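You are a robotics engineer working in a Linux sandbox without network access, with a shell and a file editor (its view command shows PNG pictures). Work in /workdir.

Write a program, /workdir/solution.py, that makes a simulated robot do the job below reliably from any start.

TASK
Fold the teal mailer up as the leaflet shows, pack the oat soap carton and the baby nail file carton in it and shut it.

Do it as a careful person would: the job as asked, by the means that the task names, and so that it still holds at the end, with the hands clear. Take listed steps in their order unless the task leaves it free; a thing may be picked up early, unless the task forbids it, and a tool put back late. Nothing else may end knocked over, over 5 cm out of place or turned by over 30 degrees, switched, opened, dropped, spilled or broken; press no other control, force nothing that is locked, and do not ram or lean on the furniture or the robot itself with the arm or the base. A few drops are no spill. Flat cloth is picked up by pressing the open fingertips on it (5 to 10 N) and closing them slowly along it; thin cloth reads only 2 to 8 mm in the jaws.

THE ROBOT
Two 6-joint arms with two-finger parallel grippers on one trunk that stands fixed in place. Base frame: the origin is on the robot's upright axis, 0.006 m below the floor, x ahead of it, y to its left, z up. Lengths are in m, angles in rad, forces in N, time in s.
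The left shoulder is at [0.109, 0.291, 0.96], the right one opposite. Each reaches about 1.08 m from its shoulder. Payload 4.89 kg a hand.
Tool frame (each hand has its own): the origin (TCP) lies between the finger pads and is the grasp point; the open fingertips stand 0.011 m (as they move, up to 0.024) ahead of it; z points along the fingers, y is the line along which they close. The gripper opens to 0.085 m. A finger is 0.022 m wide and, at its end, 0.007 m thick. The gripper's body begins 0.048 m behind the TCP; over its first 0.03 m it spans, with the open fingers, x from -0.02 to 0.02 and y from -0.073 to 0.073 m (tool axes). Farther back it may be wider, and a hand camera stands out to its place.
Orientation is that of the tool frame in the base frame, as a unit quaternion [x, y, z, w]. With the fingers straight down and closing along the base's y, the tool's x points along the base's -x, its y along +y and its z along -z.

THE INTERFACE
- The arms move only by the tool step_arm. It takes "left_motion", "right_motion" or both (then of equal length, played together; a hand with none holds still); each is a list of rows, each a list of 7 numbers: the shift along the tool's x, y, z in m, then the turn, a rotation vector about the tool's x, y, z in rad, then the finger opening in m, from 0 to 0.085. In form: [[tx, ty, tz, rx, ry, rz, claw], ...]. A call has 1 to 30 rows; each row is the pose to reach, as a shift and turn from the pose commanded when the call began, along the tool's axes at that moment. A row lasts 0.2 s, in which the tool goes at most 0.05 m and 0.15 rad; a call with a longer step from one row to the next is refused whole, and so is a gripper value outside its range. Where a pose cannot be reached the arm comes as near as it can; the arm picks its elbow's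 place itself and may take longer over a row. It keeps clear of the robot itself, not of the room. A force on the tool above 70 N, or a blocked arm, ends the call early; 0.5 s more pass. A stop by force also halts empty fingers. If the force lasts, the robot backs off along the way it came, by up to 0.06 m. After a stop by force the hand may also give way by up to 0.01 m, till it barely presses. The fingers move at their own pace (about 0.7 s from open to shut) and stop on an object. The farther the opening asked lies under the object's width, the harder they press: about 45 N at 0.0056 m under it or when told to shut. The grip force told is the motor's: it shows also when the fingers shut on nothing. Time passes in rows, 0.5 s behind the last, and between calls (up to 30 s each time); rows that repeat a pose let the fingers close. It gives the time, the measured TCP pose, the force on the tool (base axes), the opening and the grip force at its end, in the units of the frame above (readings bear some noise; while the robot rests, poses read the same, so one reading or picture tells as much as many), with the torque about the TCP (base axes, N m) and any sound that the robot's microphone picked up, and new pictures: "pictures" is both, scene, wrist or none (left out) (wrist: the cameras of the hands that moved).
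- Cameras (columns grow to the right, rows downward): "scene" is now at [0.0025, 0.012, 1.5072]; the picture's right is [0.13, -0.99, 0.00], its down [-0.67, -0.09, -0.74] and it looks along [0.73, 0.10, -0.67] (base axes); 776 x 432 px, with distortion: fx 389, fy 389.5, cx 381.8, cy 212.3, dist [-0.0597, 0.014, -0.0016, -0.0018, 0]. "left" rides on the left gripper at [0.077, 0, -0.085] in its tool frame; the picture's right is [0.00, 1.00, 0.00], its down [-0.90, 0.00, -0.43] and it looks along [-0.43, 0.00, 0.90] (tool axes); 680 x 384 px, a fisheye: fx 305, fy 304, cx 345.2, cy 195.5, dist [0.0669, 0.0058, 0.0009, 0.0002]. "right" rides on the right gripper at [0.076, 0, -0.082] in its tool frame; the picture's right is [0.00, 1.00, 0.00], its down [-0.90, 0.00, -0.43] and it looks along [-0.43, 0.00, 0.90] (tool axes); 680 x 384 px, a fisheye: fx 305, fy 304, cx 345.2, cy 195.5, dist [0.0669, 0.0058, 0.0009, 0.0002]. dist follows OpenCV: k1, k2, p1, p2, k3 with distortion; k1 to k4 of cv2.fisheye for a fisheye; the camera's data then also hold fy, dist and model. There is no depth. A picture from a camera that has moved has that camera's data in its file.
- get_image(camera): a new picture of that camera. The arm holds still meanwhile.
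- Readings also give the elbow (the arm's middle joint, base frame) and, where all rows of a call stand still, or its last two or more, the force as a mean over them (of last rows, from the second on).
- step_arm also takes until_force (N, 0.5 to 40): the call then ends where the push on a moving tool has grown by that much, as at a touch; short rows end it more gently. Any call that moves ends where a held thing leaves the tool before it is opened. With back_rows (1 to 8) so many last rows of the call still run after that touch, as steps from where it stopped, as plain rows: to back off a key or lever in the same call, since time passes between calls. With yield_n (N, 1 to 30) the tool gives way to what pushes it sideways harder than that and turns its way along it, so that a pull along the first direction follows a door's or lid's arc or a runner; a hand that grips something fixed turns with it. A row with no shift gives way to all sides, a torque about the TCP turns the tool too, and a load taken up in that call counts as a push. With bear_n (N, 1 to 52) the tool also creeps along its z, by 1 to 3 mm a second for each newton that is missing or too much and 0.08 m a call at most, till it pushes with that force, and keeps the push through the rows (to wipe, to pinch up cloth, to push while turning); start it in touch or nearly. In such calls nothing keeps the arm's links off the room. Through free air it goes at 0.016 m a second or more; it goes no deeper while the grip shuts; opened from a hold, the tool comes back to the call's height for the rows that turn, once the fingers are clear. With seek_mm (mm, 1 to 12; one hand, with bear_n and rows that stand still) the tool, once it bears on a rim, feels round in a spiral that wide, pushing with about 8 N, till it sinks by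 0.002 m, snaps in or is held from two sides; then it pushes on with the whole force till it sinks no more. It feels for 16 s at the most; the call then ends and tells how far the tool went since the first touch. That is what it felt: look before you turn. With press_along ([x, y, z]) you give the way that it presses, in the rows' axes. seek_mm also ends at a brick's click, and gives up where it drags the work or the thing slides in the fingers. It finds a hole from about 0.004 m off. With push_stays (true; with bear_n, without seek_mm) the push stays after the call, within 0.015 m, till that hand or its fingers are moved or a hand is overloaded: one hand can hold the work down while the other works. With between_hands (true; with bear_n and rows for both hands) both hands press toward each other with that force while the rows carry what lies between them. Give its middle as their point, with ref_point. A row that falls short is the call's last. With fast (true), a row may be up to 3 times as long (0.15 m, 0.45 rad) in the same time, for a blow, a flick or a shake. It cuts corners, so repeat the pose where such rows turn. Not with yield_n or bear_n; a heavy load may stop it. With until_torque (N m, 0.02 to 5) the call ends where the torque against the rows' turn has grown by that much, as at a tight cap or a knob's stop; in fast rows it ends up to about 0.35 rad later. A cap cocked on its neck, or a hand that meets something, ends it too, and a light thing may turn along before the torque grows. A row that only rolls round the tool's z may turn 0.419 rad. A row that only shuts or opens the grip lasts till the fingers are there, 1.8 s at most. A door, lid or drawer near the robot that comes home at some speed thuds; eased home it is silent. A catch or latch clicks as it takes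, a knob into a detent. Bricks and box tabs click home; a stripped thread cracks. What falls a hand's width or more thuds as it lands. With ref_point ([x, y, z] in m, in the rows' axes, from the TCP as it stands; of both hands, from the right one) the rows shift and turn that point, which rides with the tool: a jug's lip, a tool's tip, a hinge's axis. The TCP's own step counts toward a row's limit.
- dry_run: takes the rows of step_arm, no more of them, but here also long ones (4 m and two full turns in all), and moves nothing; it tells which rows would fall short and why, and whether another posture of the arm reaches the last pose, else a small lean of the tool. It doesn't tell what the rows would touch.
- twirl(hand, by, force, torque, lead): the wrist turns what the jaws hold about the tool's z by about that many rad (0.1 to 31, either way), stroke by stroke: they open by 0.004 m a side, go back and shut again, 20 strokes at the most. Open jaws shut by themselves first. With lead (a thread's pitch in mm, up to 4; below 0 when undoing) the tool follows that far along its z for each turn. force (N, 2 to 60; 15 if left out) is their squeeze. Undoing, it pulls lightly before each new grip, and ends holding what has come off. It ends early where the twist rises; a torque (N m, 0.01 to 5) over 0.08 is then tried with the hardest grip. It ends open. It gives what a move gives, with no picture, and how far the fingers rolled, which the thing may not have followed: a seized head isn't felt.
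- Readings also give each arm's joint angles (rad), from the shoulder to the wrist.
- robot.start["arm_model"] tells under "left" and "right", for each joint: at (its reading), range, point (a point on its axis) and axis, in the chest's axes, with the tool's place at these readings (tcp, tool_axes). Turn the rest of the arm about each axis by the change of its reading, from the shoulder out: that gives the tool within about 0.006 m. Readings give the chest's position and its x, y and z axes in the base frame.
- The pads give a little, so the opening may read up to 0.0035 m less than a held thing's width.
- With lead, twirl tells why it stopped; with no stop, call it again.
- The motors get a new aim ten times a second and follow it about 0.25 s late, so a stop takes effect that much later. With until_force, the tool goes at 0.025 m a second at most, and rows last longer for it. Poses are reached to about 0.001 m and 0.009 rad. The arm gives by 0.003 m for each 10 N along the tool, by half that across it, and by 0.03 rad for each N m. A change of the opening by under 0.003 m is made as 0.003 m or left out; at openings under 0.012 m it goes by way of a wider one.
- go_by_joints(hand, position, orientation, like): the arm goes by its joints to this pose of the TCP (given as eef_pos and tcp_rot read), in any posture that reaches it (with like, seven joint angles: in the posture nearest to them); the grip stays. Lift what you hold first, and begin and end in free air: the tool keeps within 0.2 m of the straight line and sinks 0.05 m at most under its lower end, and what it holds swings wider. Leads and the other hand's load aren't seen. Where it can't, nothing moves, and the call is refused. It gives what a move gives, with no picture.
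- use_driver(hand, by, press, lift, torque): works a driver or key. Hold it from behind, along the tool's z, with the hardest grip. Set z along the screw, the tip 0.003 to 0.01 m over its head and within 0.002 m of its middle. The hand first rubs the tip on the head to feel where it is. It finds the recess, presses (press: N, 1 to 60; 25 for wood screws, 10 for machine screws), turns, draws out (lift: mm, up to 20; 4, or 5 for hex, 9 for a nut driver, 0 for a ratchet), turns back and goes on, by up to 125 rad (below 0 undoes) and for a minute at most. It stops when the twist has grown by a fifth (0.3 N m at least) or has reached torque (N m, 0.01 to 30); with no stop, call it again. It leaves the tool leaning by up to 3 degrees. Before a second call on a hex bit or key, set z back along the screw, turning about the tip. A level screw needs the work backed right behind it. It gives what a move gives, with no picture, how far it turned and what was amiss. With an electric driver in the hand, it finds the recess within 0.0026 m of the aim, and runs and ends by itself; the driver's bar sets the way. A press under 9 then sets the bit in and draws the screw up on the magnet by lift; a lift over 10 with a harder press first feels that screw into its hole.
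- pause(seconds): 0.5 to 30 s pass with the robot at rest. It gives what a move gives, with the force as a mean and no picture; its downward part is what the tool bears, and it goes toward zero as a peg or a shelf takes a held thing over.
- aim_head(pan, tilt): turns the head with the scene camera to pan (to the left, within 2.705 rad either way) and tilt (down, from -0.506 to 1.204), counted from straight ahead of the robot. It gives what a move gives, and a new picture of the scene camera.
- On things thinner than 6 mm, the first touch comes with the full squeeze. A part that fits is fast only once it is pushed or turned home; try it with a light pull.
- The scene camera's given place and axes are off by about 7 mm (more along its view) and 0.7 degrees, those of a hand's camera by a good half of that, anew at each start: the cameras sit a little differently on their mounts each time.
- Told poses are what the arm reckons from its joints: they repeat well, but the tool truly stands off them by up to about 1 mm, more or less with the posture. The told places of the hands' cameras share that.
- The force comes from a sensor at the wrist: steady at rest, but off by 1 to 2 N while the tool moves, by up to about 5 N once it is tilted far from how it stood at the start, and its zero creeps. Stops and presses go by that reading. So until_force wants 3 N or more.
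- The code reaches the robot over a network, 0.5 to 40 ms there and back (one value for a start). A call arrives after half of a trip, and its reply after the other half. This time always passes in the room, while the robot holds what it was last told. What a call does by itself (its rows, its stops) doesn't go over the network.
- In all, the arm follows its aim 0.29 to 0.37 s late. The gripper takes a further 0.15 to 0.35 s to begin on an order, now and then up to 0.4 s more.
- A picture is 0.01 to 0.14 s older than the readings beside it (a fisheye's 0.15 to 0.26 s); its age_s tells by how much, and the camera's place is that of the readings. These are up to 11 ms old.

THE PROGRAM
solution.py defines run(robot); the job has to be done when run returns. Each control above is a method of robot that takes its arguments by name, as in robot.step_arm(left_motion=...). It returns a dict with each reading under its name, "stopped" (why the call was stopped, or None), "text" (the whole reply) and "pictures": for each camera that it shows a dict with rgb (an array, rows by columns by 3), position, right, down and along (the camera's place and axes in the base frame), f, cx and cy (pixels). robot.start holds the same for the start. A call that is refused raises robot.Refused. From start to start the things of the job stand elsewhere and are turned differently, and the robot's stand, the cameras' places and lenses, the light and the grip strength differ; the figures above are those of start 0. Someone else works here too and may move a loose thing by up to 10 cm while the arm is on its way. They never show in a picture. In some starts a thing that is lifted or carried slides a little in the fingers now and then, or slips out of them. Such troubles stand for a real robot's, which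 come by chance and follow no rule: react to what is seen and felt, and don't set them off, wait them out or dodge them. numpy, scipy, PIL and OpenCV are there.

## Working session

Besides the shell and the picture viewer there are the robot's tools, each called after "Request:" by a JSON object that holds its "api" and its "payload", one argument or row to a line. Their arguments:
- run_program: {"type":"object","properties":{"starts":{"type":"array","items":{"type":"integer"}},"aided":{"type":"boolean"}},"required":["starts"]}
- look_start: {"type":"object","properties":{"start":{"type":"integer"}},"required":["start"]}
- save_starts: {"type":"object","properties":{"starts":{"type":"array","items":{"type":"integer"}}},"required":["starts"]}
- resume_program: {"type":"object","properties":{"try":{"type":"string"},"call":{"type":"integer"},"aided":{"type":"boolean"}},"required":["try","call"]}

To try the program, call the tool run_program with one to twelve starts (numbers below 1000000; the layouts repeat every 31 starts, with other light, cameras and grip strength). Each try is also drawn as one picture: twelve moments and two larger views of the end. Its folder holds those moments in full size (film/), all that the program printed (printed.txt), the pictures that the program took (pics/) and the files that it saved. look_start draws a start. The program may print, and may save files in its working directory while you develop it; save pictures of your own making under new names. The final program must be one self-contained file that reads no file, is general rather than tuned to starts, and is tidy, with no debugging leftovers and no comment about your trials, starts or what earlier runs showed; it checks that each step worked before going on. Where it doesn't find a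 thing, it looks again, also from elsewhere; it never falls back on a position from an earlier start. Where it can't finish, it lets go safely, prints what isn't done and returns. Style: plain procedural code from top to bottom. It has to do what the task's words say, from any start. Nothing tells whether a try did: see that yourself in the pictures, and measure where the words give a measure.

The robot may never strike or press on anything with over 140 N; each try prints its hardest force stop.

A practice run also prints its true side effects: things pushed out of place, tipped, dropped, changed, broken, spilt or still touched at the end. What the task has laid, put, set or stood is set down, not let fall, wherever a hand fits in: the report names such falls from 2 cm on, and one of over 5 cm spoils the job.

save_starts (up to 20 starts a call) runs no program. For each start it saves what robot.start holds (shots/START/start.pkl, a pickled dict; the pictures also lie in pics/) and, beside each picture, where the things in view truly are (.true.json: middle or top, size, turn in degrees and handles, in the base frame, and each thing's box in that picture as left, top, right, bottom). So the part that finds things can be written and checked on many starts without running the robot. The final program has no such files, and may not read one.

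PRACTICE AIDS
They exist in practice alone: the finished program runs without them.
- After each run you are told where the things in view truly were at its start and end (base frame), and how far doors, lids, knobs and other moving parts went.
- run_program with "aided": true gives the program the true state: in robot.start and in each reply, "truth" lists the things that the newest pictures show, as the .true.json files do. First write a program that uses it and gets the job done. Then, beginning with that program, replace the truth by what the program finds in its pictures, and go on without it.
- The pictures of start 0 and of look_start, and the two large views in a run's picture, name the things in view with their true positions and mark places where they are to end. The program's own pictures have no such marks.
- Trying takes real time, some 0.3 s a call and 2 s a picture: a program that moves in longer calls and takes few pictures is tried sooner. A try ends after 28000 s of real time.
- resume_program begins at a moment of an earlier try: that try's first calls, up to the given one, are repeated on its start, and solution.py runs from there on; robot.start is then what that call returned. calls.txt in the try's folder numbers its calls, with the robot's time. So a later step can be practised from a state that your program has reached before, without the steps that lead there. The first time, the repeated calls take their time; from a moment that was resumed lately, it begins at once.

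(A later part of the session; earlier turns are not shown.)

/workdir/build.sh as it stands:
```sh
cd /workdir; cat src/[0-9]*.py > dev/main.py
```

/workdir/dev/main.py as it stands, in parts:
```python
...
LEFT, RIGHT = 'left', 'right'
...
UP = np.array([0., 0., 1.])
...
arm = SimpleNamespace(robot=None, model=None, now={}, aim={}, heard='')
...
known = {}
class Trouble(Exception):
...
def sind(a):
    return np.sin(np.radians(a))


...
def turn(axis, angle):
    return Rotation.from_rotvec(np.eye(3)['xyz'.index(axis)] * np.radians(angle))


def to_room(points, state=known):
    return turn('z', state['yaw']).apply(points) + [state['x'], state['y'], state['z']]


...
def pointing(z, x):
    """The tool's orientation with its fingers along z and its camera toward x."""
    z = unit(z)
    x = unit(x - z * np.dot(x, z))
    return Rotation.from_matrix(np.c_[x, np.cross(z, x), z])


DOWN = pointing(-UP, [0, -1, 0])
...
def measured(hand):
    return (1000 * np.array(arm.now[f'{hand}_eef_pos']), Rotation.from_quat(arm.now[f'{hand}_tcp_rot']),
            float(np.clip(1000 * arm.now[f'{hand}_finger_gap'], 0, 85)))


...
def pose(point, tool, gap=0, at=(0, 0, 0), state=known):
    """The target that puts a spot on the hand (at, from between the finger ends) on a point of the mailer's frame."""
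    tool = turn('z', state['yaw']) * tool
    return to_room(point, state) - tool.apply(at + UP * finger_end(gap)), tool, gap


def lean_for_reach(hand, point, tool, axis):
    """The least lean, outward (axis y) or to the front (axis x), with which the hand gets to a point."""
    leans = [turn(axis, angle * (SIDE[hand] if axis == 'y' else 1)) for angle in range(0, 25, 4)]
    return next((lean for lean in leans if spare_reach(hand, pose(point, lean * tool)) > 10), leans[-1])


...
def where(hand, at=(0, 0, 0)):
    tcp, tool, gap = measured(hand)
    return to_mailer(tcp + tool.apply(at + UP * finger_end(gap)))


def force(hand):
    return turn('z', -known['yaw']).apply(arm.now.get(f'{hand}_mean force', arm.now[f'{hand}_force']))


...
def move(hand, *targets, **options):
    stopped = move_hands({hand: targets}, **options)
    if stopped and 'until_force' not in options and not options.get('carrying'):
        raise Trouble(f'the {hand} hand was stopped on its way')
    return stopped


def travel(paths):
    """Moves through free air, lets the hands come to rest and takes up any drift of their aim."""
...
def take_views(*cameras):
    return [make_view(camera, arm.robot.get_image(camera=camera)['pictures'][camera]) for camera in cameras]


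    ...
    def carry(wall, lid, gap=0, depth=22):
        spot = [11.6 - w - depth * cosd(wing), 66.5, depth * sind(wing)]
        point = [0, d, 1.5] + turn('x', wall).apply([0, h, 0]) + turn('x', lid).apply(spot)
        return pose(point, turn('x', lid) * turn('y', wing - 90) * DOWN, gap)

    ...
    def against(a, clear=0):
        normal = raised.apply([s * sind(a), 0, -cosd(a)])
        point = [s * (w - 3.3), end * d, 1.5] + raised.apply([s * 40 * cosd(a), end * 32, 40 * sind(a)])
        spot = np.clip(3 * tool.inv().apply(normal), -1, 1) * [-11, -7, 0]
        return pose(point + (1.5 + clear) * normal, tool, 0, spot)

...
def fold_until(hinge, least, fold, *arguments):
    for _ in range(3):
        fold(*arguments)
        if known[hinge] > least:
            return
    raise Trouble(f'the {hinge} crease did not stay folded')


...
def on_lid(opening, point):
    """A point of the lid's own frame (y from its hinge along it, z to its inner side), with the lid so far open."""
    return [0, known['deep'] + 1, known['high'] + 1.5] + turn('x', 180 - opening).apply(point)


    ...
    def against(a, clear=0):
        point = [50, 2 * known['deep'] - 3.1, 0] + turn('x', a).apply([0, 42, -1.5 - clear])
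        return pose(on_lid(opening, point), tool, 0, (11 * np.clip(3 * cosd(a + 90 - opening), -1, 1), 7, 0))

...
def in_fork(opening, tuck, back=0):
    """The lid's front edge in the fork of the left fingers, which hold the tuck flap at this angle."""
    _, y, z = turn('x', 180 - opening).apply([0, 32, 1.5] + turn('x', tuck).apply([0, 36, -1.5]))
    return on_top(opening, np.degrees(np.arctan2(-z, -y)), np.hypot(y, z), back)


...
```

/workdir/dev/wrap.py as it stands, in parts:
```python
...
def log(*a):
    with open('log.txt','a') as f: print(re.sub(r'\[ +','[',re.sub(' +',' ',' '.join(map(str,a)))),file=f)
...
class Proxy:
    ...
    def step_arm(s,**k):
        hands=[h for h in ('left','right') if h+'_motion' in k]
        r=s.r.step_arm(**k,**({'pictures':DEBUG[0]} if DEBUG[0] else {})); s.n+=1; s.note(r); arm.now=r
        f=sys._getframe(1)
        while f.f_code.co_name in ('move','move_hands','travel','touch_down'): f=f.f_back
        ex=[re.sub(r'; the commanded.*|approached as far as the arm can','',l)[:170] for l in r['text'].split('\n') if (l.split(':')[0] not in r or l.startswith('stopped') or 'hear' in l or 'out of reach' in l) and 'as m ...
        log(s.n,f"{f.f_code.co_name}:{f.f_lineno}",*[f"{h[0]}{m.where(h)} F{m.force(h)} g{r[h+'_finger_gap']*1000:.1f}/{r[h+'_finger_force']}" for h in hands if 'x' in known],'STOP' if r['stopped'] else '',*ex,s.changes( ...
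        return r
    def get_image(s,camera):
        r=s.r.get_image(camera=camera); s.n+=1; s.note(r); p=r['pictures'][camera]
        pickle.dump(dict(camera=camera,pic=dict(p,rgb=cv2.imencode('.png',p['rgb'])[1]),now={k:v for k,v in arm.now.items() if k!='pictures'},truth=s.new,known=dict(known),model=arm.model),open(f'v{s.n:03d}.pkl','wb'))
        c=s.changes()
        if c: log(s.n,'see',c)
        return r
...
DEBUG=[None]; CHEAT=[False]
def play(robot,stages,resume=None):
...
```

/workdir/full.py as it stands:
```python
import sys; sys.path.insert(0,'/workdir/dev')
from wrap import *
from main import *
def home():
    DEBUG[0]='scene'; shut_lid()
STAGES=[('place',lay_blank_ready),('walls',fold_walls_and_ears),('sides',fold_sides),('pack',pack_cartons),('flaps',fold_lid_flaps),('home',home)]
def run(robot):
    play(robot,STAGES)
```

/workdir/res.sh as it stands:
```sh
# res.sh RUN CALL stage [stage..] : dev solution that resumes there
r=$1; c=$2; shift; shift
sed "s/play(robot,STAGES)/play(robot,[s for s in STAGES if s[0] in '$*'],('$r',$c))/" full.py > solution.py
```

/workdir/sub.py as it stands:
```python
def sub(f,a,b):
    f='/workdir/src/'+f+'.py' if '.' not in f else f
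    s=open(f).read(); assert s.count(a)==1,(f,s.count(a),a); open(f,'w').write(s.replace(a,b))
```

```bash
cd /workdir && sed -n '/square_walls/,/seat_side/p' runs/063_start26/log.txt | cut -c1-170 | head -32; for f in runs/058*/log.txt runs/063*/log.txt; do echo -n "$(basename $(dirname $f)) "; awk '/square_walls/{s=1} s&&/M\[/{match($0,/M\[[^]]*\]/); m=substr($0,RSTART,RLENGTH)} /roll_side/&&s==1{a=m; s=2} /roll_side/&&s{b=m} /seat_side/&&s{print a,b,m; exit}' $f; done
```

```text
131 square_walls:967 r[95. -0.3 76.1] F[0.1 -0.1 0.2] g84.0/0.0 
132 square_walls:969 r[96. -0. 67.7] F[0.2 -0.4 1.4] g84.0/0.9 STOP 
133 square_walls:972 r[95.3 0.7 66.8] F[1.4 -0.9 5.5] g78.3/1.6 back=66
134 square_walls:972 r[94.9 0.7 64. ] F[0.4 -0.2 6.6] g69.2/1.6 back=74 front=79 lw=27
135 square_walls:972 r[94.8 1.2 62.9] F[0.2 -0.4 6.2] g65.4/0.6 rbe=86 back=77 front=82
136 square_walls:972 r[94.7 0.5 60.9] F[0.3 -0.6 5.9] g58.1/0.7 back=81 front=85
137 square_walls:972 r[94.6 0.3 58.4] F[0.5 -0.6 6.5] g53.6/0.4 back=85 front=89
138 square_walls:972 r[94.8 0.4 56.3] F[0.1 -0.7 6.3] g46.4/0.0 back=89 front=92
139 square_walls:972 r[94.8 0.5 54.6] F[0.6 -0.6 7.6] g41.4/0.0 back=91 front=90
140 square_walls:972 r[94.7 0.5 52.4] F[0.9 -1. 8. ] g34.6/0.0 M[-0.1 -1. 2.2 0.1 0. ] front=92
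141 square_walls:972 r[94.8 0.7 51.2] F[0.7 -0. 9.9] g29.6/0.0 
142 roll_side:1009 l[-211.4 -0.3 23.2] F[1.8 -3.2 0.2] g14.1/0.1 lbe=88
143 roll_side:1010 l[-94.1 0.1 91.3] F[0.5 -3.7 0. ] g60.4/0.0 M[-0.1 -1. 4.2 0.1 1. ] li=37 lt=9 lo=80 lfe=89 lw=17
144 roll_inner_wall:994 l[-79.4 -0.2 80.6] F[0.9 -3. 0.3] g60.0/0.4 M[-0.1 -1. 2.2 0.1 0. ] lo=90
145 roll_inner_wall:994 l[-75.9 -0. 73.3] F[2.2 -4. 2.4] g60.0/1.2 M[-0.3 -2. 2.2 0.1 0. ] lt=12 li=49
146 roll_inner_wall:994 l[-75.1 -0.2 64.2] F[2.1 -2.6 2.3] g60.0/1.2 li=64
147 roll_inner_wall:994 l[-74.8 -0.1 58.3] F[0.7 -1.7 1.7] g53.6/0.8 M[-0.1 -1. 2.2 0.1 0. ] lt=10 li=81
148 roll_inner_wall:994 l[-75.7 -0.2 54.8] F[0.5 -1.9 2.3] g48.3/0.5 li=91
149 roll_inner_wall:994 l[-76.6 -0.2 50.7] F[0.4 -1.5 3.3] g44.8/0.8 li=100
150 roll_inner_wall:994 l[-78.3 0.1 46.8] F[1.6 -1.3 2.6] g39.9/0.3 li=111 lw=20
151 roll_inner_wall:994 l[-79.7 -0. 43.2] F[2.3 -1.5 2.1] g35.3/1.1 li=120
152 roll_inner_wall:994 l[-82.2 -0.3 39.2] F[1.2 -1.7 2.6] g30.0/0.7 li=131
153 roll_inner_wall:994 l[-84.1 -0.2 37.2] F[3.2 -1.4 2.3] g24.3/1.3 M[-0.3 -2. 2.2 0.1 0. ] li=140 lbe=90
154 roll_inner_wall:994 l[-87. -0.1 36. ] F[4.5 -0.3 3. ] g20.1/15.4 M[-2.3 -1.6 2.2 0.1 0. ] lt=19 li=137 rbe=84
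155 roll_side:1017 l[-91.7 0.1 34.2] F[-1.4 -0.5 5.7] g11.8/22.2 M[-3.2 -1.5 2.2 0.1 0. ] lt=47 li=127
156 roll_side:1018 l[-89.4 -0.6 33.4] F[-0.4 0.1 3.7] g16.0/5.9 M[-2.3 -1.6 2.2 0.1 0. ] lt=37
157 seat_side:1029 l[-91. 34.9 29.6] F[-4.4 -3.7 16.9] g12.5/23.6 M[-1.3 15.4 2.2 -6.9 0. ] li=123 lt=57 rfe=78
058_start15 M[-0.2 -1.5 1.5 -0.3 0. ] M[-1.1 -0.4 1.5 0.7 0. ] M[-1.8 1.7 1.5 -0.3 0. ]
058_start17  M[0.2 -0.2 0.5 -0.1 0. ] M[0.2 -0.2 0.5 -0.1 0. ]
058_start19  M[-0.9 -0.9 0.6 0.4 0. ] M[-0.9 -0.9 0.6 0.4 0. ]
058_start2 M[-0.4 -1.9 0.3 -0.2 0. ] M[0.7 -0.9 0.3 0.8 0. ] M[0.7 -0.9 0.3 0.8 0. ]
058_start20  M[-0.1 -0.9 0.7 0.4 0. ] M[-0.1 -0.9 0.7 -0.6 0. ]
058_start21 M[-0.5 -0.7 0.9 -0.2 0. ] M[-1.5 -0.7 0.9 0.8 0. ] M[-1.5 1.3 0.9 -0.2 0. ]
058_start3 M[-4.3 -2.5 0.8 0.4 0. ] M[-2.1 -0.8 0.8 0.4 0. ] M[-1.7 2.2 0.8 -0.6 0. ]
058_start31 M[0.7 -1.1 2.8 -0.5 0. ] M[-0.2 0. 2.8 -0.5 0. ] M[-0.2 0. 2.8 -0.5 0. ]
058_start4  M[1.3 -0.3 1.6 0.3 0. ] M[1.3 -0.3 1.6 0.3 0. ]
058_start9 M[-0.6 -2.2 0.5 0. 0. ] M[-0.5 -1.2 0.5 0. 0. ] M[-1.5 -0.2 0.5 0. 0. ]
063_start23 M[-1.3 -0.7 1.2 -0.5 0. ] M[-2.3 -0.6 1.2 0.5 0. ] M[0.4 17.3 1.2 -3.5 0. ]
063_start26 M[-0.1 -1. 2.2 0.1 0. ] M[-2.3 -1.6 2.2 0.1 0. ] M[-1.3 15.4 2.2 -6.9 0. ]
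063_start29 M[0.2 0.3 -0. -0.5 0. ] M[-1.9 -0.5 -0. 0.5 0. ] M[-2.1 12.5 -0. -6.5 0. ]
063_start54 M[-14. -37.3 1.5 11.6 0. ] M[12.5 -31. 1.5 13.6 0. ] M[15.9 -29.5 2.5 11.6 2. ]
```

```bash
cd /workdir
cat > solution.py <<'E'
import numpy as np
from scipy.spatial.transform import Rotation as R
def show(r):
    T={t['name'].replace('teal mailer ',''):t for t in r.get('truth',[])}
    print(np.round(np.array(r['left_eef_pos'])*1000),r['left_force'],r['stopped'],{k:round(T[k]['now']) for k in ('lid','tuck flap','left lid wing','right lid wing','back wall','front wall') if k in T},[(k[:4],T[k]['centre'],T[k]['yaw']) for k in T if 'carton' in k or k=='teal mailer'])
def run(robot):
    r=robot.start; show(robot.get_image(camera='scene')|{k:v for k,v in r.items() if k!='truth'})
    d=R.from_quat(r['left_tcp_rot']).inv().apply([0,0,-1]); n=0
    for i in range(16):
        r=robot.step_arm(left_motion=[[*(d*.0025),0,0,0,.06],[*(d*.005),0,0,0,.06]],pictures='both'); show(r); n+=1
        if r['left_force'][2]>25: break
    for i in range(n):
        r=robot.step_arm(left_motion=[[*(-d*.0025),0,0,0,.06],[*(-d*.005),0,0,0,.06]],pictures='scene'); show(r)
E
```

```text
(no output)
```

Request:
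{"api": "resume_program", "payload": {
  "try": "062_start23",
  "call": 399,
  "aided": true
}}

```text
start 23: the program ran to its end; ended at 749 s after 29 calls; force stops 0; side effects: none; picture: runs/064_start23/film.png
truly, at the start (base frame, m): teal mailer middle [0.719, 0.112, 0.741], turned -72.0 degrees; oat soap carton middle [0.893, -0.252, 0.754], turned -103.0 degrees; teal mailer inside top [0.723, 0.113, 0.742], turned -72.0 degrees; baby nail file carton middle [0.873, -0.342, 0.752], turned -103.0 degrees; teal mailer left front ear middle [0.602, 0.196, 0.741], turned to -0.0 degrees (shut 90.0, open 0.0); teal mailer left outer wall middle [0.682, 0.231, 0.741], turned to 0.0 degrees (shut 90.0, open 0.0); teal mailer left wall top middle [0.671, 0.265, 0.741], turned to -0.0 degrees (shut 90.0, open 0.0); teal mailer left inner wall middle [0.661, 0.297, 0.741], turned to -0.0 degrees (shut 90.0, open 0.0); teal mailer front wall middle [0.636, 0.086, 0.741], turned to -0.0 degrees (shut 90.0, open 0.0); teal mailer left back ear middle [0.767, 0.248, 0.741], turned to 0.0 degrees (shut 90.0, open 0.0); teal mailer back wall middle [0.803, 0.139, 0.741], turned to -0.0 degrees (shut 90.0, open 0.0); teal mailer right front ear middle [0.671, -0.024, 0.741], turned to -0.0 degrees (shut 90.0, open 0.0); teal mailer left lid wing middle [0.854, 0.265, 0.741], turned to 0.0 degrees (shut 90.0, open 0.0); teal mailer right outer wall middle [0.757, -0.007, 0.741], turned to 0.0 degrees (shut 90.0, open 0.0); teal mailer right inner wall middle [0.778, -0.073, 0.741], turned to -0.0 degrees (shut 90.0, open 0.0); teal mailer lid middle [0.886, 0.165, 0.741], turned to -0.0 degrees (shut 90.0, open 0.0)
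truly, at the end (base frame, m): teal mailer middle [0.734, 0.185, 0.741], turned -90.0 degrees; teal mailer right outer wall middle [0.734, 0.091, 0.772], turned to 89.6 degrees (shut 90.0, open 0.0); teal mailer right lid wing middle [0.731, 0.102, 0.792], turned to 88.6 degrees (shut 90.0, open 0.0); teal mailer right inner wall middle [0.734, 0.099, 0.772], turned to 87.1 degrees (shut 90.0, open 0.0); teal mailer right wall top middle [0.734, 0.095, 0.803], turned to 92.3 degrees (shut 90.0, open 0.0); teal mailer tuck flap middle [0.681, 0.185, 0.797], turned to 99.5 degrees (shut 90.0, open 0.0); teal mailer lid middle [0.735, 0.185, 0.814], turned to 77.8 degrees (shut 90.0, open 0.0); teal mailer front wall middle [0.677, 0.185, 0.772], turned to 89.4 degrees (shut 90.0, open 0.0); teal mailer left lid wing middle [0.73, 0.268, 0.792], turned to 88.6 degrees (shut 90.0, open 0.0); teal mailer left wall top middle [0.733, 0.275, 0.803], turned to 93.8 degrees (shut 90.0, open 0.0); teal mailer left front ear middle [0.701, 0.275, 0.771], turned to 89.5 degrees (shut 90.0, open 0.0); teal mailer left inner wall middle [0.733, 0.272, 0.772], turned to 85.7 degrees (shut 90.0, open 0.0); teal mailer left outer wall middle [0.733, 0.279, 0.772], turned to 89.6 degrees (shut 90.0, open 0.0); teal mailer back wall middle [0.79, 0.185, 0.772], turned to 91.0 degrees (shut 90.0, open 0.0); gift tray middle [0.883, -0.297, 0.744], turned -103.0 degrees; bottle hood middle [0.846, 0.132, 0.388], turned -91.0 degrees
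truly, parts that move: teal mailer left front ear turns from 90 (shut) to 0 (open) degrees: -0 at the start, -0 to 144.5 on the way, 89.5 at the end; teal mailer left outer wall turns from 90 (shut) to 0 (open) degrees: 0 at the start, 0 to 90.4 on the way, 89.6 at the end; teal mailer left wall top turns from 90 (shut) to 0 (open) degrees: -0 at the start, -0.3 to 95 on the way, 93.8 at the end; teal mailer left inner wall turns from 90 (shut) to 0 (open) degrees: -0 at the start, -0 to 139.1 on the way, 85.7 at the end; teal mailer front wall turns from 90 (shut) to 0 (open) degrees: -0 at the start, -0 to 128.2 on the way, 89.4 at the end; teal mailer left back ear turns from 90 (shut) to 0 (open) degrees: 0 at the start, 0 to 143 on the way, 89.5 at the end; teal mailer back wall turns from 90 (shut) to 0 (open) degrees: -0 at the start, -0 to 127.4 on the way, 91 at the end; teal mailer right front ear turns from 90 (shut) to 0 (open) degrees: -0 at the start, -0 to 142.8 on the way, 89.5 at the end
, -83.0)]
[671. 196. 807.] [0.4, 1.7, 2.6] None {'lid': 91, 'tuck flap': 88, 'left lid wing': 89, 'right lid wing': 89, 'front wall': 89} [('teal', [0.714, 0.189, 0.741], -85.0), ('oat ', [0.727, 0.158, 0.753], -85.0), ('baby', [0.721, 0.224, 0.751], -83.0)]
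[671. 196. 813.] [0.6, 1.2, 3.1] None {'lid': 91, 'tuck flap': 88, 'left lid wing': 89, 'right lid wing': 89, 'front wall': 89} [('teal', [0.717, 0.188, 0.741], -86.0), ('oat ', [0.73, 0.156, 0.753], -86.0), ('baby', [0.725, 0.222, 0.751], -85.0)]
[670. 196. 817.] [0.1, 1.3, 3.7] None {'lid': 91, 'tuck flap': 88, 'left lid wing': 89, 'right lid wing': 89, 'front wall': 89} [('teal', [0.722, 0.187, 0.741], -88.0), ('oat ', [0.734, 0.154, 0.753], -88.0), ('baby', [0.731, 0.22, 0.751], -86.0)]
[670. 196. 822.] [0.5, 1.5, 2.0] None {'lid': 91, 'tuck flap': 88, 'left lid wing': 89, 'right lid wing': 89, 'front wall': 89} [('teal', [0.73, 0.185, 0.741], -90.0), ('oat ', [0.74, 0.152, 0.753], -89.0), ('baby', [0.739, 0.218, 0.751], -88.0)]
[670. 196. 827.] [1.2, 1.1, 0.1] None {'lid': 88, 'tuck flap': 91, 'left lid wing': 89, 'right lid wing': 89, 'front wall': 89} [('teal', [0.734, 0.185, 0.741], -90.0), ('oat ', [0.744, 0.152, 0.753], -89.0), ('baby', [0.743, 0.217, 0.751], -88.0)]
[670. 196. 832.] [0.9, 0.9, 0.2] None {'lid': 85, 'tuck flap': 94, 'left lid wing': 89, 'right lid wing': 89, 'front wall': 89} [('teal', [0.734, 0.185, 0.741], -90.0), ('oat ', [0.744, 0.152, 0.753], -89.0), ('baby', [0.743, 0.217, 0.751], -88.0)]
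[670. 196. 837.] [1.0, 0.8, 0.0] None {'lid': 82, 'tuck flap': 97, 'left lid wing': 89, 'right lid wing': 89, 'front wall': 89} [('teal', [0.734, 0.185, 0.741], -90.0), ('oat ', [0.744, 0.152, 0.753], -89.0), ('baby', [0.743, 0.217, 0.751], -88.0)]
[670. 196. 842.] [1.0, 0.7, -0.3] None {'lid': 79, 'tuck flap': 99, 'left lid wing': 89, 'right lid wing': 89, 'front wall': 89} [('teal', [0.734, 0.185, 0.741], -90.0), ('oat ', [0.744, 0.152, 0.753], -89.0), ('baby', [0.743, 0.217, 0.751], -88.0)]
[670. 196. 847.] [0.9, 1.3, 0.0] None {'lid': 78, 'tuck flap': 100, 'left lid wing': 89, 'right lid wing': 89, 'front wall': 89} [('teal', [0.734, 0.185, 0.741], -90.0), ('oat ', [0.744, 0.152, 0.753], -89.0), ('baby', [0.743, 0.217, 0.751], -88.0)]
[670. 196. 852.] [1.2, 1.7, -0.5] None {'lid': 78, 'tuck flap': 100, 'left lid wing': 89, 'right lid wing': 89, 'front wall': 89} [('teal', [0.734, 0.185, 0.741], -90.0), ('oat ', [0.744, 0.152, 0.753], -89.0), ('baby', [0.743, 0.217, 0.751], -88.0)]
```

```bash
cd /workdir && sed -e "s/'//g; s/ lid wing/w/g; s/ wall//g; s/ flap//" runs/064_start23/printed.txt | cut -c1-170 | head -19
```

```text
[669. 196. 846.] [0.8, 1.7, 1.6] None {lid: 75, tuck: 102, leftw: 89, rightw: 89, front: 91} [(teal, [0.725, 0.175, 0.741], -95.0), (oat , [0.732, 0.143, 0.753], -96.0), 
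[670. 195. 841.] [0.3, 1.1, 1.9] None {lid: 78, tuck: 100, leftw: 89, rightw: 89, front: 91} [(teal, [0.725, 0.175, 0.741], -95.0), (oat , [0.732, 0.143, 0.753], -96.0), 
[670. 195. 836.] [0.2, 1.4, 1.5] None {lid: 82, tuck: 98, leftw: 89, rightw: 89, front: 90} [(teal, [0.725, 0.176, 0.741], -95.0), (oat , [0.732, 0.143, 0.753], -96.0), (
[670. 195. 831.] [0.4, 1.4, 2.3] None {lid: 85, tuck: 96, leftw: 89, rightw: 89, front: 90} [(teal, [0.725, 0.176, 0.741], -95.0), (oat , [0.732, 0.143, 0.753], -96.0), (
[669. 195. 826.] [-0.1, 1.7, 2.4] None {lid: 89, tuck: 90, leftw: 89, rightw: 89, front: 89} [(teal, [0.725, 0.176, 0.741], -95.0), (oat , [0.732, 0.143, 0.753], -96.0), 
[669. 195. 822.] [0.7, 1.6, 5.2] None {lid: 92, tuck: 89, leftw: 89, rightw: 89, front: 89} [(teal, [0.725, 0.176, 0.741], -95.0), (oat , [0.732, 0.143, 0.753], -96.0), (
[671. 195. 821.] [2.7, 0.3, 12.4] None {lid: 91, tuck: 89, leftw: 89, rightw: 89, front: 89} [(teal, [0.725, 0.176, 0.741], -95.0), (oat , [0.732, 0.143, 0.753], -96.0), 
[673. 195. 819.] [6.0, -0.8, 17.2] None {lid: 91, tuck: 89, leftw: 89, rightw: 89, front: 89} [(teal, [0.723, 0.176, 0.741], -95.0), (oat , [0.731, 0.144, 0.753], -95.0),
[671. 194. 810.] [2.3, -1.1, 8.3] None {lid: 91, tuck: 89, leftw: 89, rightw: 89, front: 89} [(teal, [0.712, 0.185, 0.741], -84.0), (oat , [0.725, 0.154, 0.753], -84.0), 
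[670. 195. 805.] [0.5, 1.4, 3.3] stopped in row 1 (right hand): the held thing left the tool; the commanded pose is now the measured one {lid: 91, tuck: 89, leftw: 89, ri
[671. 195. 803.] [1.4, 0.5, 6.3] None {lid: 91, tuck: 89, leftw: 89, rightw: 89, front: 89} [(teal, [0.707, 0.19, 0.741], -84.0), (oat , [0.721, 0.158, 0.753], -85.0), (b
[671. 195. 798.] [1.3, 0.3, 6.8] None {lid: 91, tuck: 89, leftw: 89, rightw: 89, front: 89} [(teal, [0.708, 0.191, 0.741], -85.0), (oat , [0.722, 0.159, 0.753], -85.0), (
[672. 195. 796.] [0.3, 0.2, 12.7] None {lid: 91, tuck: 89, leftw: 89, rightw: 89, front: 89} [(teal, [0.709, 0.191, 0.741], -85.0), (oat , [0.722, 0.16, 0.753], -85.0), (
[672. 195. 794.] [0.4, -0.5, 22.1] None {lid: 91, tuck: 89, leftw: 89, rightw: 89, front: 89} [(teal, [0.709, 0.192, 0.741], -85.0), (oat , [0.722, 0.16, 0.753], -85.0), 
[673. 196. 794.] [-1.3, -0.7, 30.6] None {lid: 91, tuck: 89, leftw: 89, rightw: 89, front: 89} [(teal, [0.709, 0.192, 0.741], -86.0), (oat , [0.722, 0.16, 0.753], -86.0),
[673. 196. 794.] [0.9, 2.5, 20.0] None {lid: 91, tuck: 89, leftw: 89, rightw: 89, front: 89} [(teal, [0.709, 0.192, 0.741], -86.0), (oat , [0.722, 0.16, 0.753], -86.0), (
[672. 196. 795.] [1.6, 2.6, 12.0] None {lid: 91, tuck: 89, leftw: 89, rightw: 89, front: 89} [(teal, [0.709, 0.192, 0.741], -86.0), (oat , [0.722, 0.16, 0.753], -86.0), (
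[671. 196. 798.] [0.8, 1.5, 4.0] stopped in row 2 (left hand): the held thing left the tool; the commanded pose is now the measured one {lid: 91, tuck: 89, leftw: 89, rig
[671. 196. 802.] [0.8, 1.1, 3.1] None {lid: 91, tuck: 88, leftw: 89, rightw: 89, front: 89} [(teal, [0.711, 0.19, 0.741], -85.0), (oat , [0.724, 0.159, 0.753], -85.0), (b
```

```bash
cd /workdir && for f in runs/058*/log.txt runs/063*/log.txt; do echo -n "$(basename $(dirname $f)) "; sed -n '/== flaps/,$p' $f | grep -oE "(tuck|lid|lw|rw)=-?[0-9]+" | grep -E "tuck" | tr '\n' ' ' | sed 's/tuck=//g'; echo; done
cat > solution.py <<'E'
import numpy as np
from scipy.spatial.transform import Rotation as R
def show(r):
    T={t['name'].replace('teal mailer ',''):t for t in r.get('truth',[])}
    print(np.round(np.array(r['left_eef_pos'])*1000),r['left_force'],[round(T[k]['now']) if k in T else None for k in ('lid','tuck flap','left lid wing','right lid wing','front wall')],[(T[k]['centre'][:2],T[k]['yaw']) for k in T if k=='teal mailer'],file=open('log.txt','a'))
def run(robot):
    r=robot.start; show(robot.get_image(camera='scene')|{k:v for k,v in r.items() if k!='truth'})
    d=R.from_quat(r['left_tcp_rot']).inv().apply([0,0,-1]); n=0
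    for i in range(6):
        r=robot.step_arm(left_motion=[[*(d*.0025),0,0,0,.06],[*(d*.005),0,0,0,.06]],pictures='both'); show(r); n+=1
        if r['left_force'][2]>20: break
    for i in range(n+8):
        r=robot.step_arm(left_motion=[[*(-d*.0025),0,0,0,.06],[*(-d*.005),0,0,0,.06]],pictures='scene'); show(r)
E
```

```text
058_start15 129 74 72 86 96 107 120 103 88 
058_start17 
058_start19 126 72 84 95 108 120 104 88 
058_start2 126 73 75 97 94 
058_start20 127 73 83 94 106 120 116 103 88 
058_start21 127 73 78 80 86 96 107 121 117 103 88 
058_start3 126 73 75 86 97 108 119 116 103 88 
058_start31 129 75 85 96 108 121 118 102 88 
058_start4 128 74 85 81 97 112 104 102 88 
058_start9 126 73 86 97 108 124 119 103 88 
063_start23 126 73 82 85 95 107 119 102 88 
063_start26 129 75 85 98 107 120 118 103 88 
063_start29 127 74 86 98 110 123 119 103 88 
063_start54 
```

Request:
{"api": "resume_program", "payload": {
  "try": "062_start23",
  "call": 343,
  "aided": true
}}

```text
start 23: the program ran to its end; ended at 643 s after 17 calls; force stops 0; side effects: none; picture: runs/065_start23/film.png
truly, at the start (base frame, m): teal mailer middle [0.719, 0.112, 0.741], turned -72.0 degrees; oat soap carton middle [0.893, -0.252, 0.754], turned -103.0 degrees; teal mailer inside top [0.723, 0.113, 0.742], turned -72.0 degrees; baby nail file carton middle [0.873, -0.342, 0.752], turned -103.0 degrees; teal mailer left front ear middle [0.602, 0.196, 0.741], turned to -0.0 degrees (shut 90.0, open 0.0); teal mailer left outer wall middle [0.682, 0.231, 0.741], turned to 0.0 degrees (shut 90.0, open 0.0); teal mailer left wall top middle [0.671, 0.265, 0.741], turned to -0.0 degrees (shut 90.0, open 0.0); teal mailer left inner wall middle [0.661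, 0.297, 0.741], turned to -0.0 degrees (shut 90.0, open 0.0); teal mailer front wall middle [0.636, 0.086, 0.741], turned to -0.0 degrees (shut 90.0, open 0.0); teal mailer left back ear middle [0.767, 0.248, 0.741], turned to 0.0 degrees (shut 90.0, open 0.0); teal mailer back wall middle [0.803, 0.139, 0.741], turned to -0.0 degrees (shut 90.0, open 0.0); teal mailer right front ear middle [0.671, -0.024, 0.741], turned to -0.0 degrees (shut 90.0, open 0.0); teal mailer left lid wing middle [0.854, 0.265, 0.741], turned to 0.0 degrees (shut 90.0, open 0.0); teal mailer right outer wall middle [0.757, -0.007, 0.741], turned to 0.0 degrees (shut 90.0, open 0.0); teal mailer right inner wall middle [0.778, -0.073, 0.741], turned to -0.0 degrees (shut 90.0, open 0.0); teal mailer lid middle [0.886, 0.165, 0.741], turned to -0.0 degrees (shut 90.0, open 0.0)
truly, at the end (base frame, m): teal mailer middle [0.714, 0.175, 0.741], turned -93.0 degrees; oat soap carton middle [0.722, 0.144, 0.753], turned -93.0 degrees; teal mailer inside top [0.718, 0.175, 0.742], turned -93.0 degrees; baby nail file carton middle [0.726, 0.209, 0.751], turned -91.0 degrees; teal mailer right outer wall middle [0.71, 0.082, 0.772], turned to 89.6 degrees (shut 90.0, open 0.0); teal mailer right wall top middle [0.71, 0.085, 0.803], turned to 92.3 degrees (shut 90.0, open 0.0); teal mailer tuck flap middle [0.67, 0.177, 0.859], turned to 89.4 degrees (shut 90.0, open 0.0); teal mailer right lid wing middle [0.709, 0.092, 0.825], turned to 88.0 degrees (shut 90.0, open 0.0); teal mailer lid middle [0.73, 0.174, 0.842], turned to 45.1 degrees (shut 90.0, open 0.0); teal mailer left lid wing middle [0.717, 0.258, 0.825], turned to 88.0 degrees (shut 90.0, open 0.0); teal mailer left wall top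 middle [0.718, 0.265, 0.803], turned to 93.9 degrees (shut 90.0, open 0.0); teal mailer front wall middle [0.657, 0.178, 0.772], turned to 89.5 degrees (shut 90.0, open 0.0); teal mailer back wall middle [0.77, 0.172, 0.772], turned to 91.2 degrees (shut 90.0, open 0.0); teal mailer left inner wall middle [0.718, 0.261, 0.772], turned to 85.4 degrees (shut 90.0, open 0.0); teal mailer left outer wall middle [0.719, 0.268, 0.772], turned to 89.6 degrees (shut 90.0, open 0.0); gift tray middle [0.883, -0.297, 0.744], turned -103.0 degrees
truly, parts that move: teal mailer left front ear turns from 90 (shut) to 0 (open) degrees: -0 at the start, -0 to 144.5 on the way, 89.5 at the end; teal mailer left outer wall turns from 90 (shut) to 0 (open) degrees: 0 at the start, 0 to 90.4 on the way, 89.6 at the end; teal mailer left wall top turns from 90 (shut) to 0 (open) degrees: -0 at the start, -0.3 to 95 on the way, 93.9 at the end; teal mailer left inner wall turns from 90 (shut) to 0 (open) degrees: -0 at the start, -0 to 139.1 on the way, 85.4 at the end; teal mailer front wall turns from 90 (shut) to 0 (open) degrees: -0 at the start, -0 to 128.2 on the way, 89.5 at the end; teal mailer left back ear turns from 90 (shut) to 0 (open) degrees: 0 at the start, 0 to 143 on the way, 89.5 at the end; teal mailer back wall turns from 90 (shut) to 0 (open) degrees: -0 at the start, -0 to 127.4 on the way, 91.2 at the end; teal mailer right front ear turns from 90 (shut) to 0 (open) degrees: -0 at the start, -0 to 142.8 on the way, 89.5 at the end
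```

```bash
cd /workdir && cat runs/065_start23/log.txt
```

```text
[693. 183. 850.] [0.6, 1.9, 7.0] [55, 113, 88, 88, 90] [([0.708, 0.174], -90.0)]
[693. 183. 846.] [0.9, 1.1, 7.9] [61, 115, 88, 88, 90] [([0.709, 0.175], -91.0)]
[693. 183. 843.] [-0.2, 0.9, 13.3] [63, 116, 88, 88, 90] [([0.71, 0.175], -91.0)]
[694. 183. 842.] [-1.6, 1.1, 19.4] [64, 116, 88, 88, 90] [([0.711, 0.175], -91.0)]
[695. 183. 840.] [-1.5, 1.0, 25.4] [66, 116, 88, 88, 90] [([0.713, 0.175], -91.0)]
[694. 184. 839.] [1.3, 1.3, 13.5] [71, 109, 89, 89, 90] [([0.715, 0.175], -92.0)]
[693. 183. 840.] [1.9, 2.3, 6.4] [71, 108, 89, 89, 90] [([0.715, 0.175], -93.0)]
[693. 183. 842.] [0.8, 1.3, 2.0] [70, 104, 89, 89, 90] [([0.715, 0.174], -93.0)]
[693. 183. 847.] [1.3, 0.7, 1.4] [64, 105, 88, 88, 90] [([0.714, 0.175], -93.0)]
[693. 184. 852.] [0.8, 1.5, 0.6] [59, 105, 88, 88, 90] [([0.712, 0.175], -92.0)]
[692. 183. 857.] [1.2, 1.1, 0.2] [55, 100, 88, 88, 90] [([0.713, 0.175], -93.0)]
[694. 183. 862.] [0.9, 1.4, 0.0] [51, 98, 88, 88, 90] [([0.714, 0.175], -93.0)]
[694. 183. 868.] [1.0, 0.8, 0.0] [49, 94, 88, 88, 90] [([0.714, 0.175], -93.0)]
[694. 183. 873.] [1.1, 0.7, 0.4] [47, 91, 88, 88, 90] [([0.714, 0.175], -93.0)]
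[693. 183. 877.] [1.4, 1.1, -0.1] [45, 89, 88, 88, 90] [([0.714, 0.175], -93.0)]
[693. 183. 882.] [1.2, 0.8, 0.5] [45, 89, 88, 88, 90] [([0.714, 0.175], -93.0)]
[693. 183. 887.] [1.1, 1.1, 0.6] [45, 89, 88, 88, 90] [([0.714, 0.175], -93.0)]
```

```bash
cd /workdir
cat > solution.py <<'E'
import sys; sys.path.insert(0,'/workdir/dev')
from wrap import *
from main import *
def home():
    DEBUG[0]='both'
    arm.aim={h:measured(h) for h in (LEFT,RIGHT)}
    tcp,tool,gap=measured(RIGHT)
    rel=tool*(turn('y', 17) * pointing(-UP, [1, 0, 0])).inv()
    known['yaw']=rel.as_euler('zyx',degrees=True)[0]
    p=to_room(where(RIGHT)-[97.9,.9,64.4]); known.update(x=p[0],y=p[1],lid=26)
    log(where(RIGHT),where(LEFT),force(RIGHT),known['x'],known['y'],known['yaw'])
    take_views('scene',LEFT,RIGHT)
    for opening, tuck in ((52, 80), (49, 92), (44, 105), (37, 118), (29, 118), (22, 116)):
        move(LEFT, in_fork(opening, tuck), step=5, wait=1)
        log('   R',where(RIGHT),force(RIGHT),measured(RIGHT)[2])
def run(robot):
    play(robot,[('home',home)],('063_start23',318))
E
```

```text
(no output)
```

Request:
{"api": "resume_program", "payload": {
  "try": "062_start23",
  "call": 333,
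  "aided": true
}}

```text
start 23: the program ran to its end; ended at 625 s after 13 calls; force stops 0; side effects: gift box lid is still touched; gift box flap is still touched; gift box right side is still touched; picture: runs/066_start23/film.png
truly, at the start (base frame, m): teal mailer middle [0.719, 0.112, 0.741], turned -72.0 degrees; oat soap carton middle [0.893, -0.252, 0.754], turned -103.0 degrees; teal mailer inside top [0.723, 0.113, 0.742], turned -72.0 degrees; baby nail file carton middle [0.873, -0.342, 0.752], turned -103.0 degrees; teal mailer left front ear middle [0.602, 0.196, 0.741], turned to -0.0 degrees (shut 90.0, open 0.0); teal mailer left outer wall middle [0.682, 0.231, 0.741], turned to 0.0 degrees (shut 90.0, open 0.0); teal mailer left wall top middle [0.671, 0.265, 0.741], turned to -0.0 degrees (shut 90.0, open 0.0); teal mailer left inner wall middle [0.661, 0.297, 0.741], turned to -0.0 degrees (shut 90.0, open 0.0); teal mailer front wall middle [0.636, 0.086, 0.741], turned to -0.0 degrees (shut 90.0, open 0.0); teal mailer left back ear middle [0.767, 0.248, 0.741], turned to 0.0 degrees (shut 90.0, open 0.0); teal mailer back wall middle [0.803, 0.139, 0.741], turned to -0.0 degrees (shut 90.0, open 0.0); teal mailer right front ear middle [0.671, -0.024, 0.741], turned to -0.0 degrees (shut 90.0, open 0.0); teal mailer left lid wing middle [0.854, 0.265, 0.741], turned to 0.0 degrees (shut 90.0, open 0.0); teal mailer right outer wall middle [0.757, -0.007, 0.741], turned to 0.0 degrees (shut 90.0, open 0.0); teal mailer right inner wall middle [0.778, -0.073, 0.741], turned to -0.0 degrees (shut 90.0, open 0.0); teal mailer lid middle [0.886, 0.165, 0.741], turned to -0.0 degrees (shut 90.0, open 0.0)
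truly, at the end (base frame, m): teal mailer middle [0.708, 0.175, 0.741], turned -87.0 degrees; oat soap carton middle [0.718, 0.145, 0.753], turned -88.0 degrees; baby nail file carton middle [0.714, 0.213, 0.751], turned -85.0 degrees; teal mailer tuck flap middle [0.685, 0.174, 0.845], turned to 145.7 degrees (shut 90.0, open 0.0); teal mailer lid middle [0.719, 0.176, 0.838], turned to 50.6 degrees (shut 90.0, open 0.0); teal mailer right outer wall middle [0.713, 0.082, 0.772], turned to 89.6 degrees (shut 90.0, open 0.0); teal mailer right inner wall middle [0.712, 0.089, 0.772], turned to 87.0 degrees (shut 90.0, open 0.0); teal mailer right wall top middle [0.712, 0.085, 0.803], turned to 92.4 degrees (shut 90.0, open 0.0); teal mailer right lid wing middle [0.709, 0.092, 0.819], turned to 88.1 degrees (shut 90.0, open 0.0); teal mailer right front ear middle [0.681, 0.083, 0.771], turned to 89.5 degrees (shut 90.0, open 0.0); teal mailer left lid wing middle [0.7, 0.258, 0.819], turned to 88.1 degrees (shut 90.0, open 0.0); teal mailer front wall middle [0.651, 0.172, 0.772], turned to 89.5 degrees (shut 90.0, open 0.0); teal mailer left wall top middle [0.703, 0.265, 0.803], turned to 94.0 degrees (shut 90.0, open 0.0); teal mailer back wall middle [0.763, 0.178, 0.772], turned to 91.2 degrees (shut 90.0, open 0.0); teal mailer left inner wall middle [0.703, 0.261, 0.772], turned to 85.4 degrees (shut 90.0, open 0.0); teal mailer left front ear middle [0.671, 0.263, 0.771], turned to 89.5 degrees (shut 90.0, open 0.0)
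truly, parts that move: teal mailer left front ear turns from 90 (shut) to 0 (open) degrees: -0 at the start, -0 to 144.5 on the way, 89.5 at the end; teal mailer left outer wall turns from 90 (shut) to 0 (open) degrees: 0 at the start, 0 to 90.4 on the way, 89.6 at the end; teal mailer left wall top turns from 90 (shut) to 0 (open) degrees: -0 at the start, -0.3 to 95 on the way, 94 at the end; teal mailer left inner wall turns from 90 (shut) to 0 (open) degrees: -0 at the start, -0 to 139.1 on the way, 85.4 at the end; teal mailer front wall turns from 90 (shut) to 0 (open) degrees: -0 at the start, -0 to 128.2 on the way, 89.5 at the end; teal mailer left back ear turns from 90 (shut) to 0 (open) degrees: 0 at the start, 0 to 143 on the way, 89.5 at the end; teal mailer back wall turns from 90 (shut) to 0 (open) degrees: -0 at the start, -0 to 127.4 on the way, 91.2 at the end; teal mailer right front ear turns from 90 (shut) to 0 (open) degrees: -0 at the start, -0 to 142.8 on the way, 89.5 at the end
```

```bash
cd /workdir && cat runs/066_start23/log.txt | cut -c1-260
```

```text
== home @318 t=608 real=0
[97.9 0.9 64.3] [-5.7 -3.1 143.4] [1.6 -2.4 26.5] 737.3136222331082 161.29818298088588 -97.29596507313389
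319 see M[0.2 0.7 1.2 -0.7 0. ] rt=92 tuck=84 rw=81 ro=90 ri=87 lid=25 rbe=90 rfe=90 lw=82 lt=93 back=91 front=90
321 see li=86 lo=90 lfe=90
322 home:14 l[-9.9 -14.1 136.3] F[-1.3 4.8 4. ] g52.9/2.5 M[-3. -5.7 1.2 6.3 0. ] soap[26.3 2. 14.7 5.3 0. ] file[-41.5 -4.6 12.7 7.3 0. ] tuck=98 rw=83 lid=28
 R [97.6 -0.5 62.1] [2.1 -6.6 32.1] 74.2
323 home:14 l[-10.2 -16.4 130.7] F[-1.7 2.9 0.5] g49.7/3.8 STOP stopped in row 3 (left hand): the held thing left the tool M[-1.6 -8.6 1.2 18.3 0. ] soap[24.8 5.9 14.7 17.3 0. ] file[-40.3 -13.5 12.7 18.3 0. ] tuck=115 lw=84
324 home:14 l[-10.2 -16.1 130.6] F[-3.7 1.3 5.8] g49.7/2.7 M[-1.8 -7.6 1.2 18.3 0. ]
 R [98.8 0.4 36.3] [1. -1.7 10.6] 73.4
325 home:14 l[-10.9 -18.2 121.3] F[-2.7 2.4 2.1] g43.6/2.4 STOP stopped in row 4 (left hand): the held thing left the tool M[-2.3 -18.8 1.2 23.3 0. ] soap[23.7 -1.3 14.7 22.3 0. ] file[-39.6 -26.6 12.7 23.3 0. ] tuck=138 lt=95
326 home:14 l[-10.4 -18.6 121. ] F[-5.1 2.2 7.9] g43.9/4.3 
 R [99.5 -0.3 33.7] [2.3 -0.9 6.1] 74.2
327 home:14 l[-10.4 -21.8 111.9] F[-3.9 1.3 1.2] g36.4/3.3 STOP stopped in row 4 (left hand): the held thing left the tool M[0.4 -32.5 1.2 29.3 0. ] soap[23.9 -11.4 14.7 28.3 0. ] file[-35.5 -43.2 12.7 29.3 0. ] tuck=157
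328 home:14 l[-9.9 -21.7 110. ] F[-3.4 0.9 7. ] g38.5/3.9 M[0.4 -32.5 1.2 28.3 0. ]
 R [99.8 -0.3 33.3] [2.3 -0.2 5.3] 74.2
329 home:14 l[-11.1 -26. 110. ] F[-4.1 0.5 1.3] g37.4/2.1 STOP stopped in row 5 (left hand): the held thing left the tool M[-0.8 -38.7 1.2 30.3 0. ] soap[21.7 -17.7 14.7 29.3 0. ] file[-36.6 -50.4 12.7 31.3 0. ]
330 home:14 l[-9.1 -29. 103.8] F[-1.8 -1. 5.7] g38.2/3.2 M[-3.2 -36. 1.2 24.3 0. ] soap[21.7 -17.7 14.7 24.3 0. ] file[-39.1 -46.7 12.7 25.3 0. ] tuck=154 lid=36 rw=87 lw=87
 R [99.6 -0.3 32.5] [0.6 0.6 1.1] 73.4
331 home:14 l[-8.9 -31.3 86.6] F[-3. 0. 4.4] g38.2/3.0 M[-9.9 -30.8 1.2 10.3 0. ] soap[18.6 -17.1 14.7 9.3 0. ] file[-48.3 -29.7 12.7 12.3 0. ] tuck=146 lid=51
 R [98.7 0. 30.7] [0.2 0.9 0.7] 72.0
== END @331 t=625 real=52
```

```bash
cd /workdir
cat sub.py; python - <<'E'
from sub import sub
sub('60_fold',"""    move(LEFT, *[carry(a, tilt * sind(a * 90 / peak)) for a in np.linspace(0, peak, 21)], wait=20)
""","""    swing = [carry(a, tilt * sind(a * 90 / peak)) for a in np.linspace(0, peak, 21)]
    move(LEFT, *swing, wait=20)
    if measured(LEFT)[2] > 4.5:
        # Stiff card pries the jaws apart instead of bending; each swing softens it.
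        move(LEFT, *swing[::-1], *swing, wait=20)
""")
sub('60_fold',"""pose([s * spot[0], 0, spot[1]], turn""","""pose([s * spot[0], ROLL_AT, spot[1]], turn""")
sub('60_fold',"""    tool = lean_for_reach(hand, [s * known['wide'], 0, 32], DOWN, 'x') * DOWN
    move(hand, pose([s * (known['wide'] - 3.5), 0, 32], tool, 9), wait=4)
    move(hand, pose([s * (known['wide'] - 4.3), 0, 32], tool, 15), wait=2)
""","""    tool = lean_for_reach(hand, [s * known['wide'], ROLL_AT, 32], DOWN, 'x') * DOWN
    move(hand, pose([s * (known['wide'] - 3.5), ROLL_AT, 32], tool, 9), wait=4)
    move(hand, pose([s * (known['wide'] - 4.3), ROLL_AT, 32], tool, 15), wait=2)
""")
sub('60_fold',"pose([x, 36, top - depth]","pose([x, ROLL_AT + 4, top - depth]")
sub('10_model',"CARD = 3.0\n","CARD = 3.0\nROLL_AT = 13.0\n")
sub('80_lid',"""np.linspace(0, 130, 15)], wait=18)
    travel({LEFT: [against(a) for a in np.linspace(130, 60, 6)] + [against(60, 30), pose([-170, 30, 235], tool, 64)]})
    known['tuck'] = 70
""","""np.linspace(0, 100, 12)], wait=18)
    travel({LEFT: [against(a) for a in np.linspace(100, 40, 5)] + [against(40, 30), pose([-170, 30, 245], tool, 64)]})
    known['tuck'] = 54
""")
sub('80_lid',"""Bends the tuck flap well past square with the left hand's shut fingers.""","""Bends the tuck flap just past square, and no farther, for it is its spring that keeps the lid shut.""")
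sub('80_lid',"fold_until('tuck', 55,","fold_until('tuck', 35,")
sub('80_lid',"on_lid(opening, [-20, 2 *","on_lid(opening, [0, 2 *")
sub('80_lid',"known['wide'] + 5.5, 0","known['wide'] + 4, 0")
sub('80_lid',"72, 34, (10,)","72, 42, (10,)")
sub('80_lid',"""            travel({LEFT: [in_fork(opening, known['tuck'] - 12, back) for back in (60, 25)]})
            move(LEFT, in_fork(opening, known['tuck'] - 12), step=8)
""","""            # The finger on the nearly level flap keeps the lid from springing up when its wing is let go.
            tuck = max(72, known['tuck'])
            travel({LEFT: [in_fork(opening, tuck, back) for back in (65, 30)]})
            move(LEFT, in_fork(opening, tuck), step=8)
""")
E
sh build.sh; sed -i 's/^def home():/def walls():\n    DEBUG[0]="scene"; fold_back_wall()\ndef home():/; s/STAGES=\[/STAGES=[/' full.py; sh res.sh 063_start54 23 walls; sed -i "s/('walls',fold_walls_and_ears)/('walls',walls)/" solution.py; cat solution.py
```

```text
def sub(f,a,b):
    f='/workdir/src/'+f+'.py' if '.' not in f else f
    s=open(f).read(); assert s.count(a)==1,(f,s.count(a),a); open(f,'w').write(s.replace(a,b))
import sys; sys.path.insert(0,'/workdir/dev')
from wrap import *
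from main import *
def walls():
    DEBUG[0]="scene"; fold_back_wall()
def home():
    DEBUG[0]='scene'; shut_lid()
STAGES=[('place',lay_blank_ready),('walls',walls),('sides',fold_sides),('pack',pack_cartons),('flaps',fold_lid_flaps),('home',home)]
def run(robot):
    play(robot,[s for s in STAGES if s[0] in 'walls'],('063_start54',23))
```

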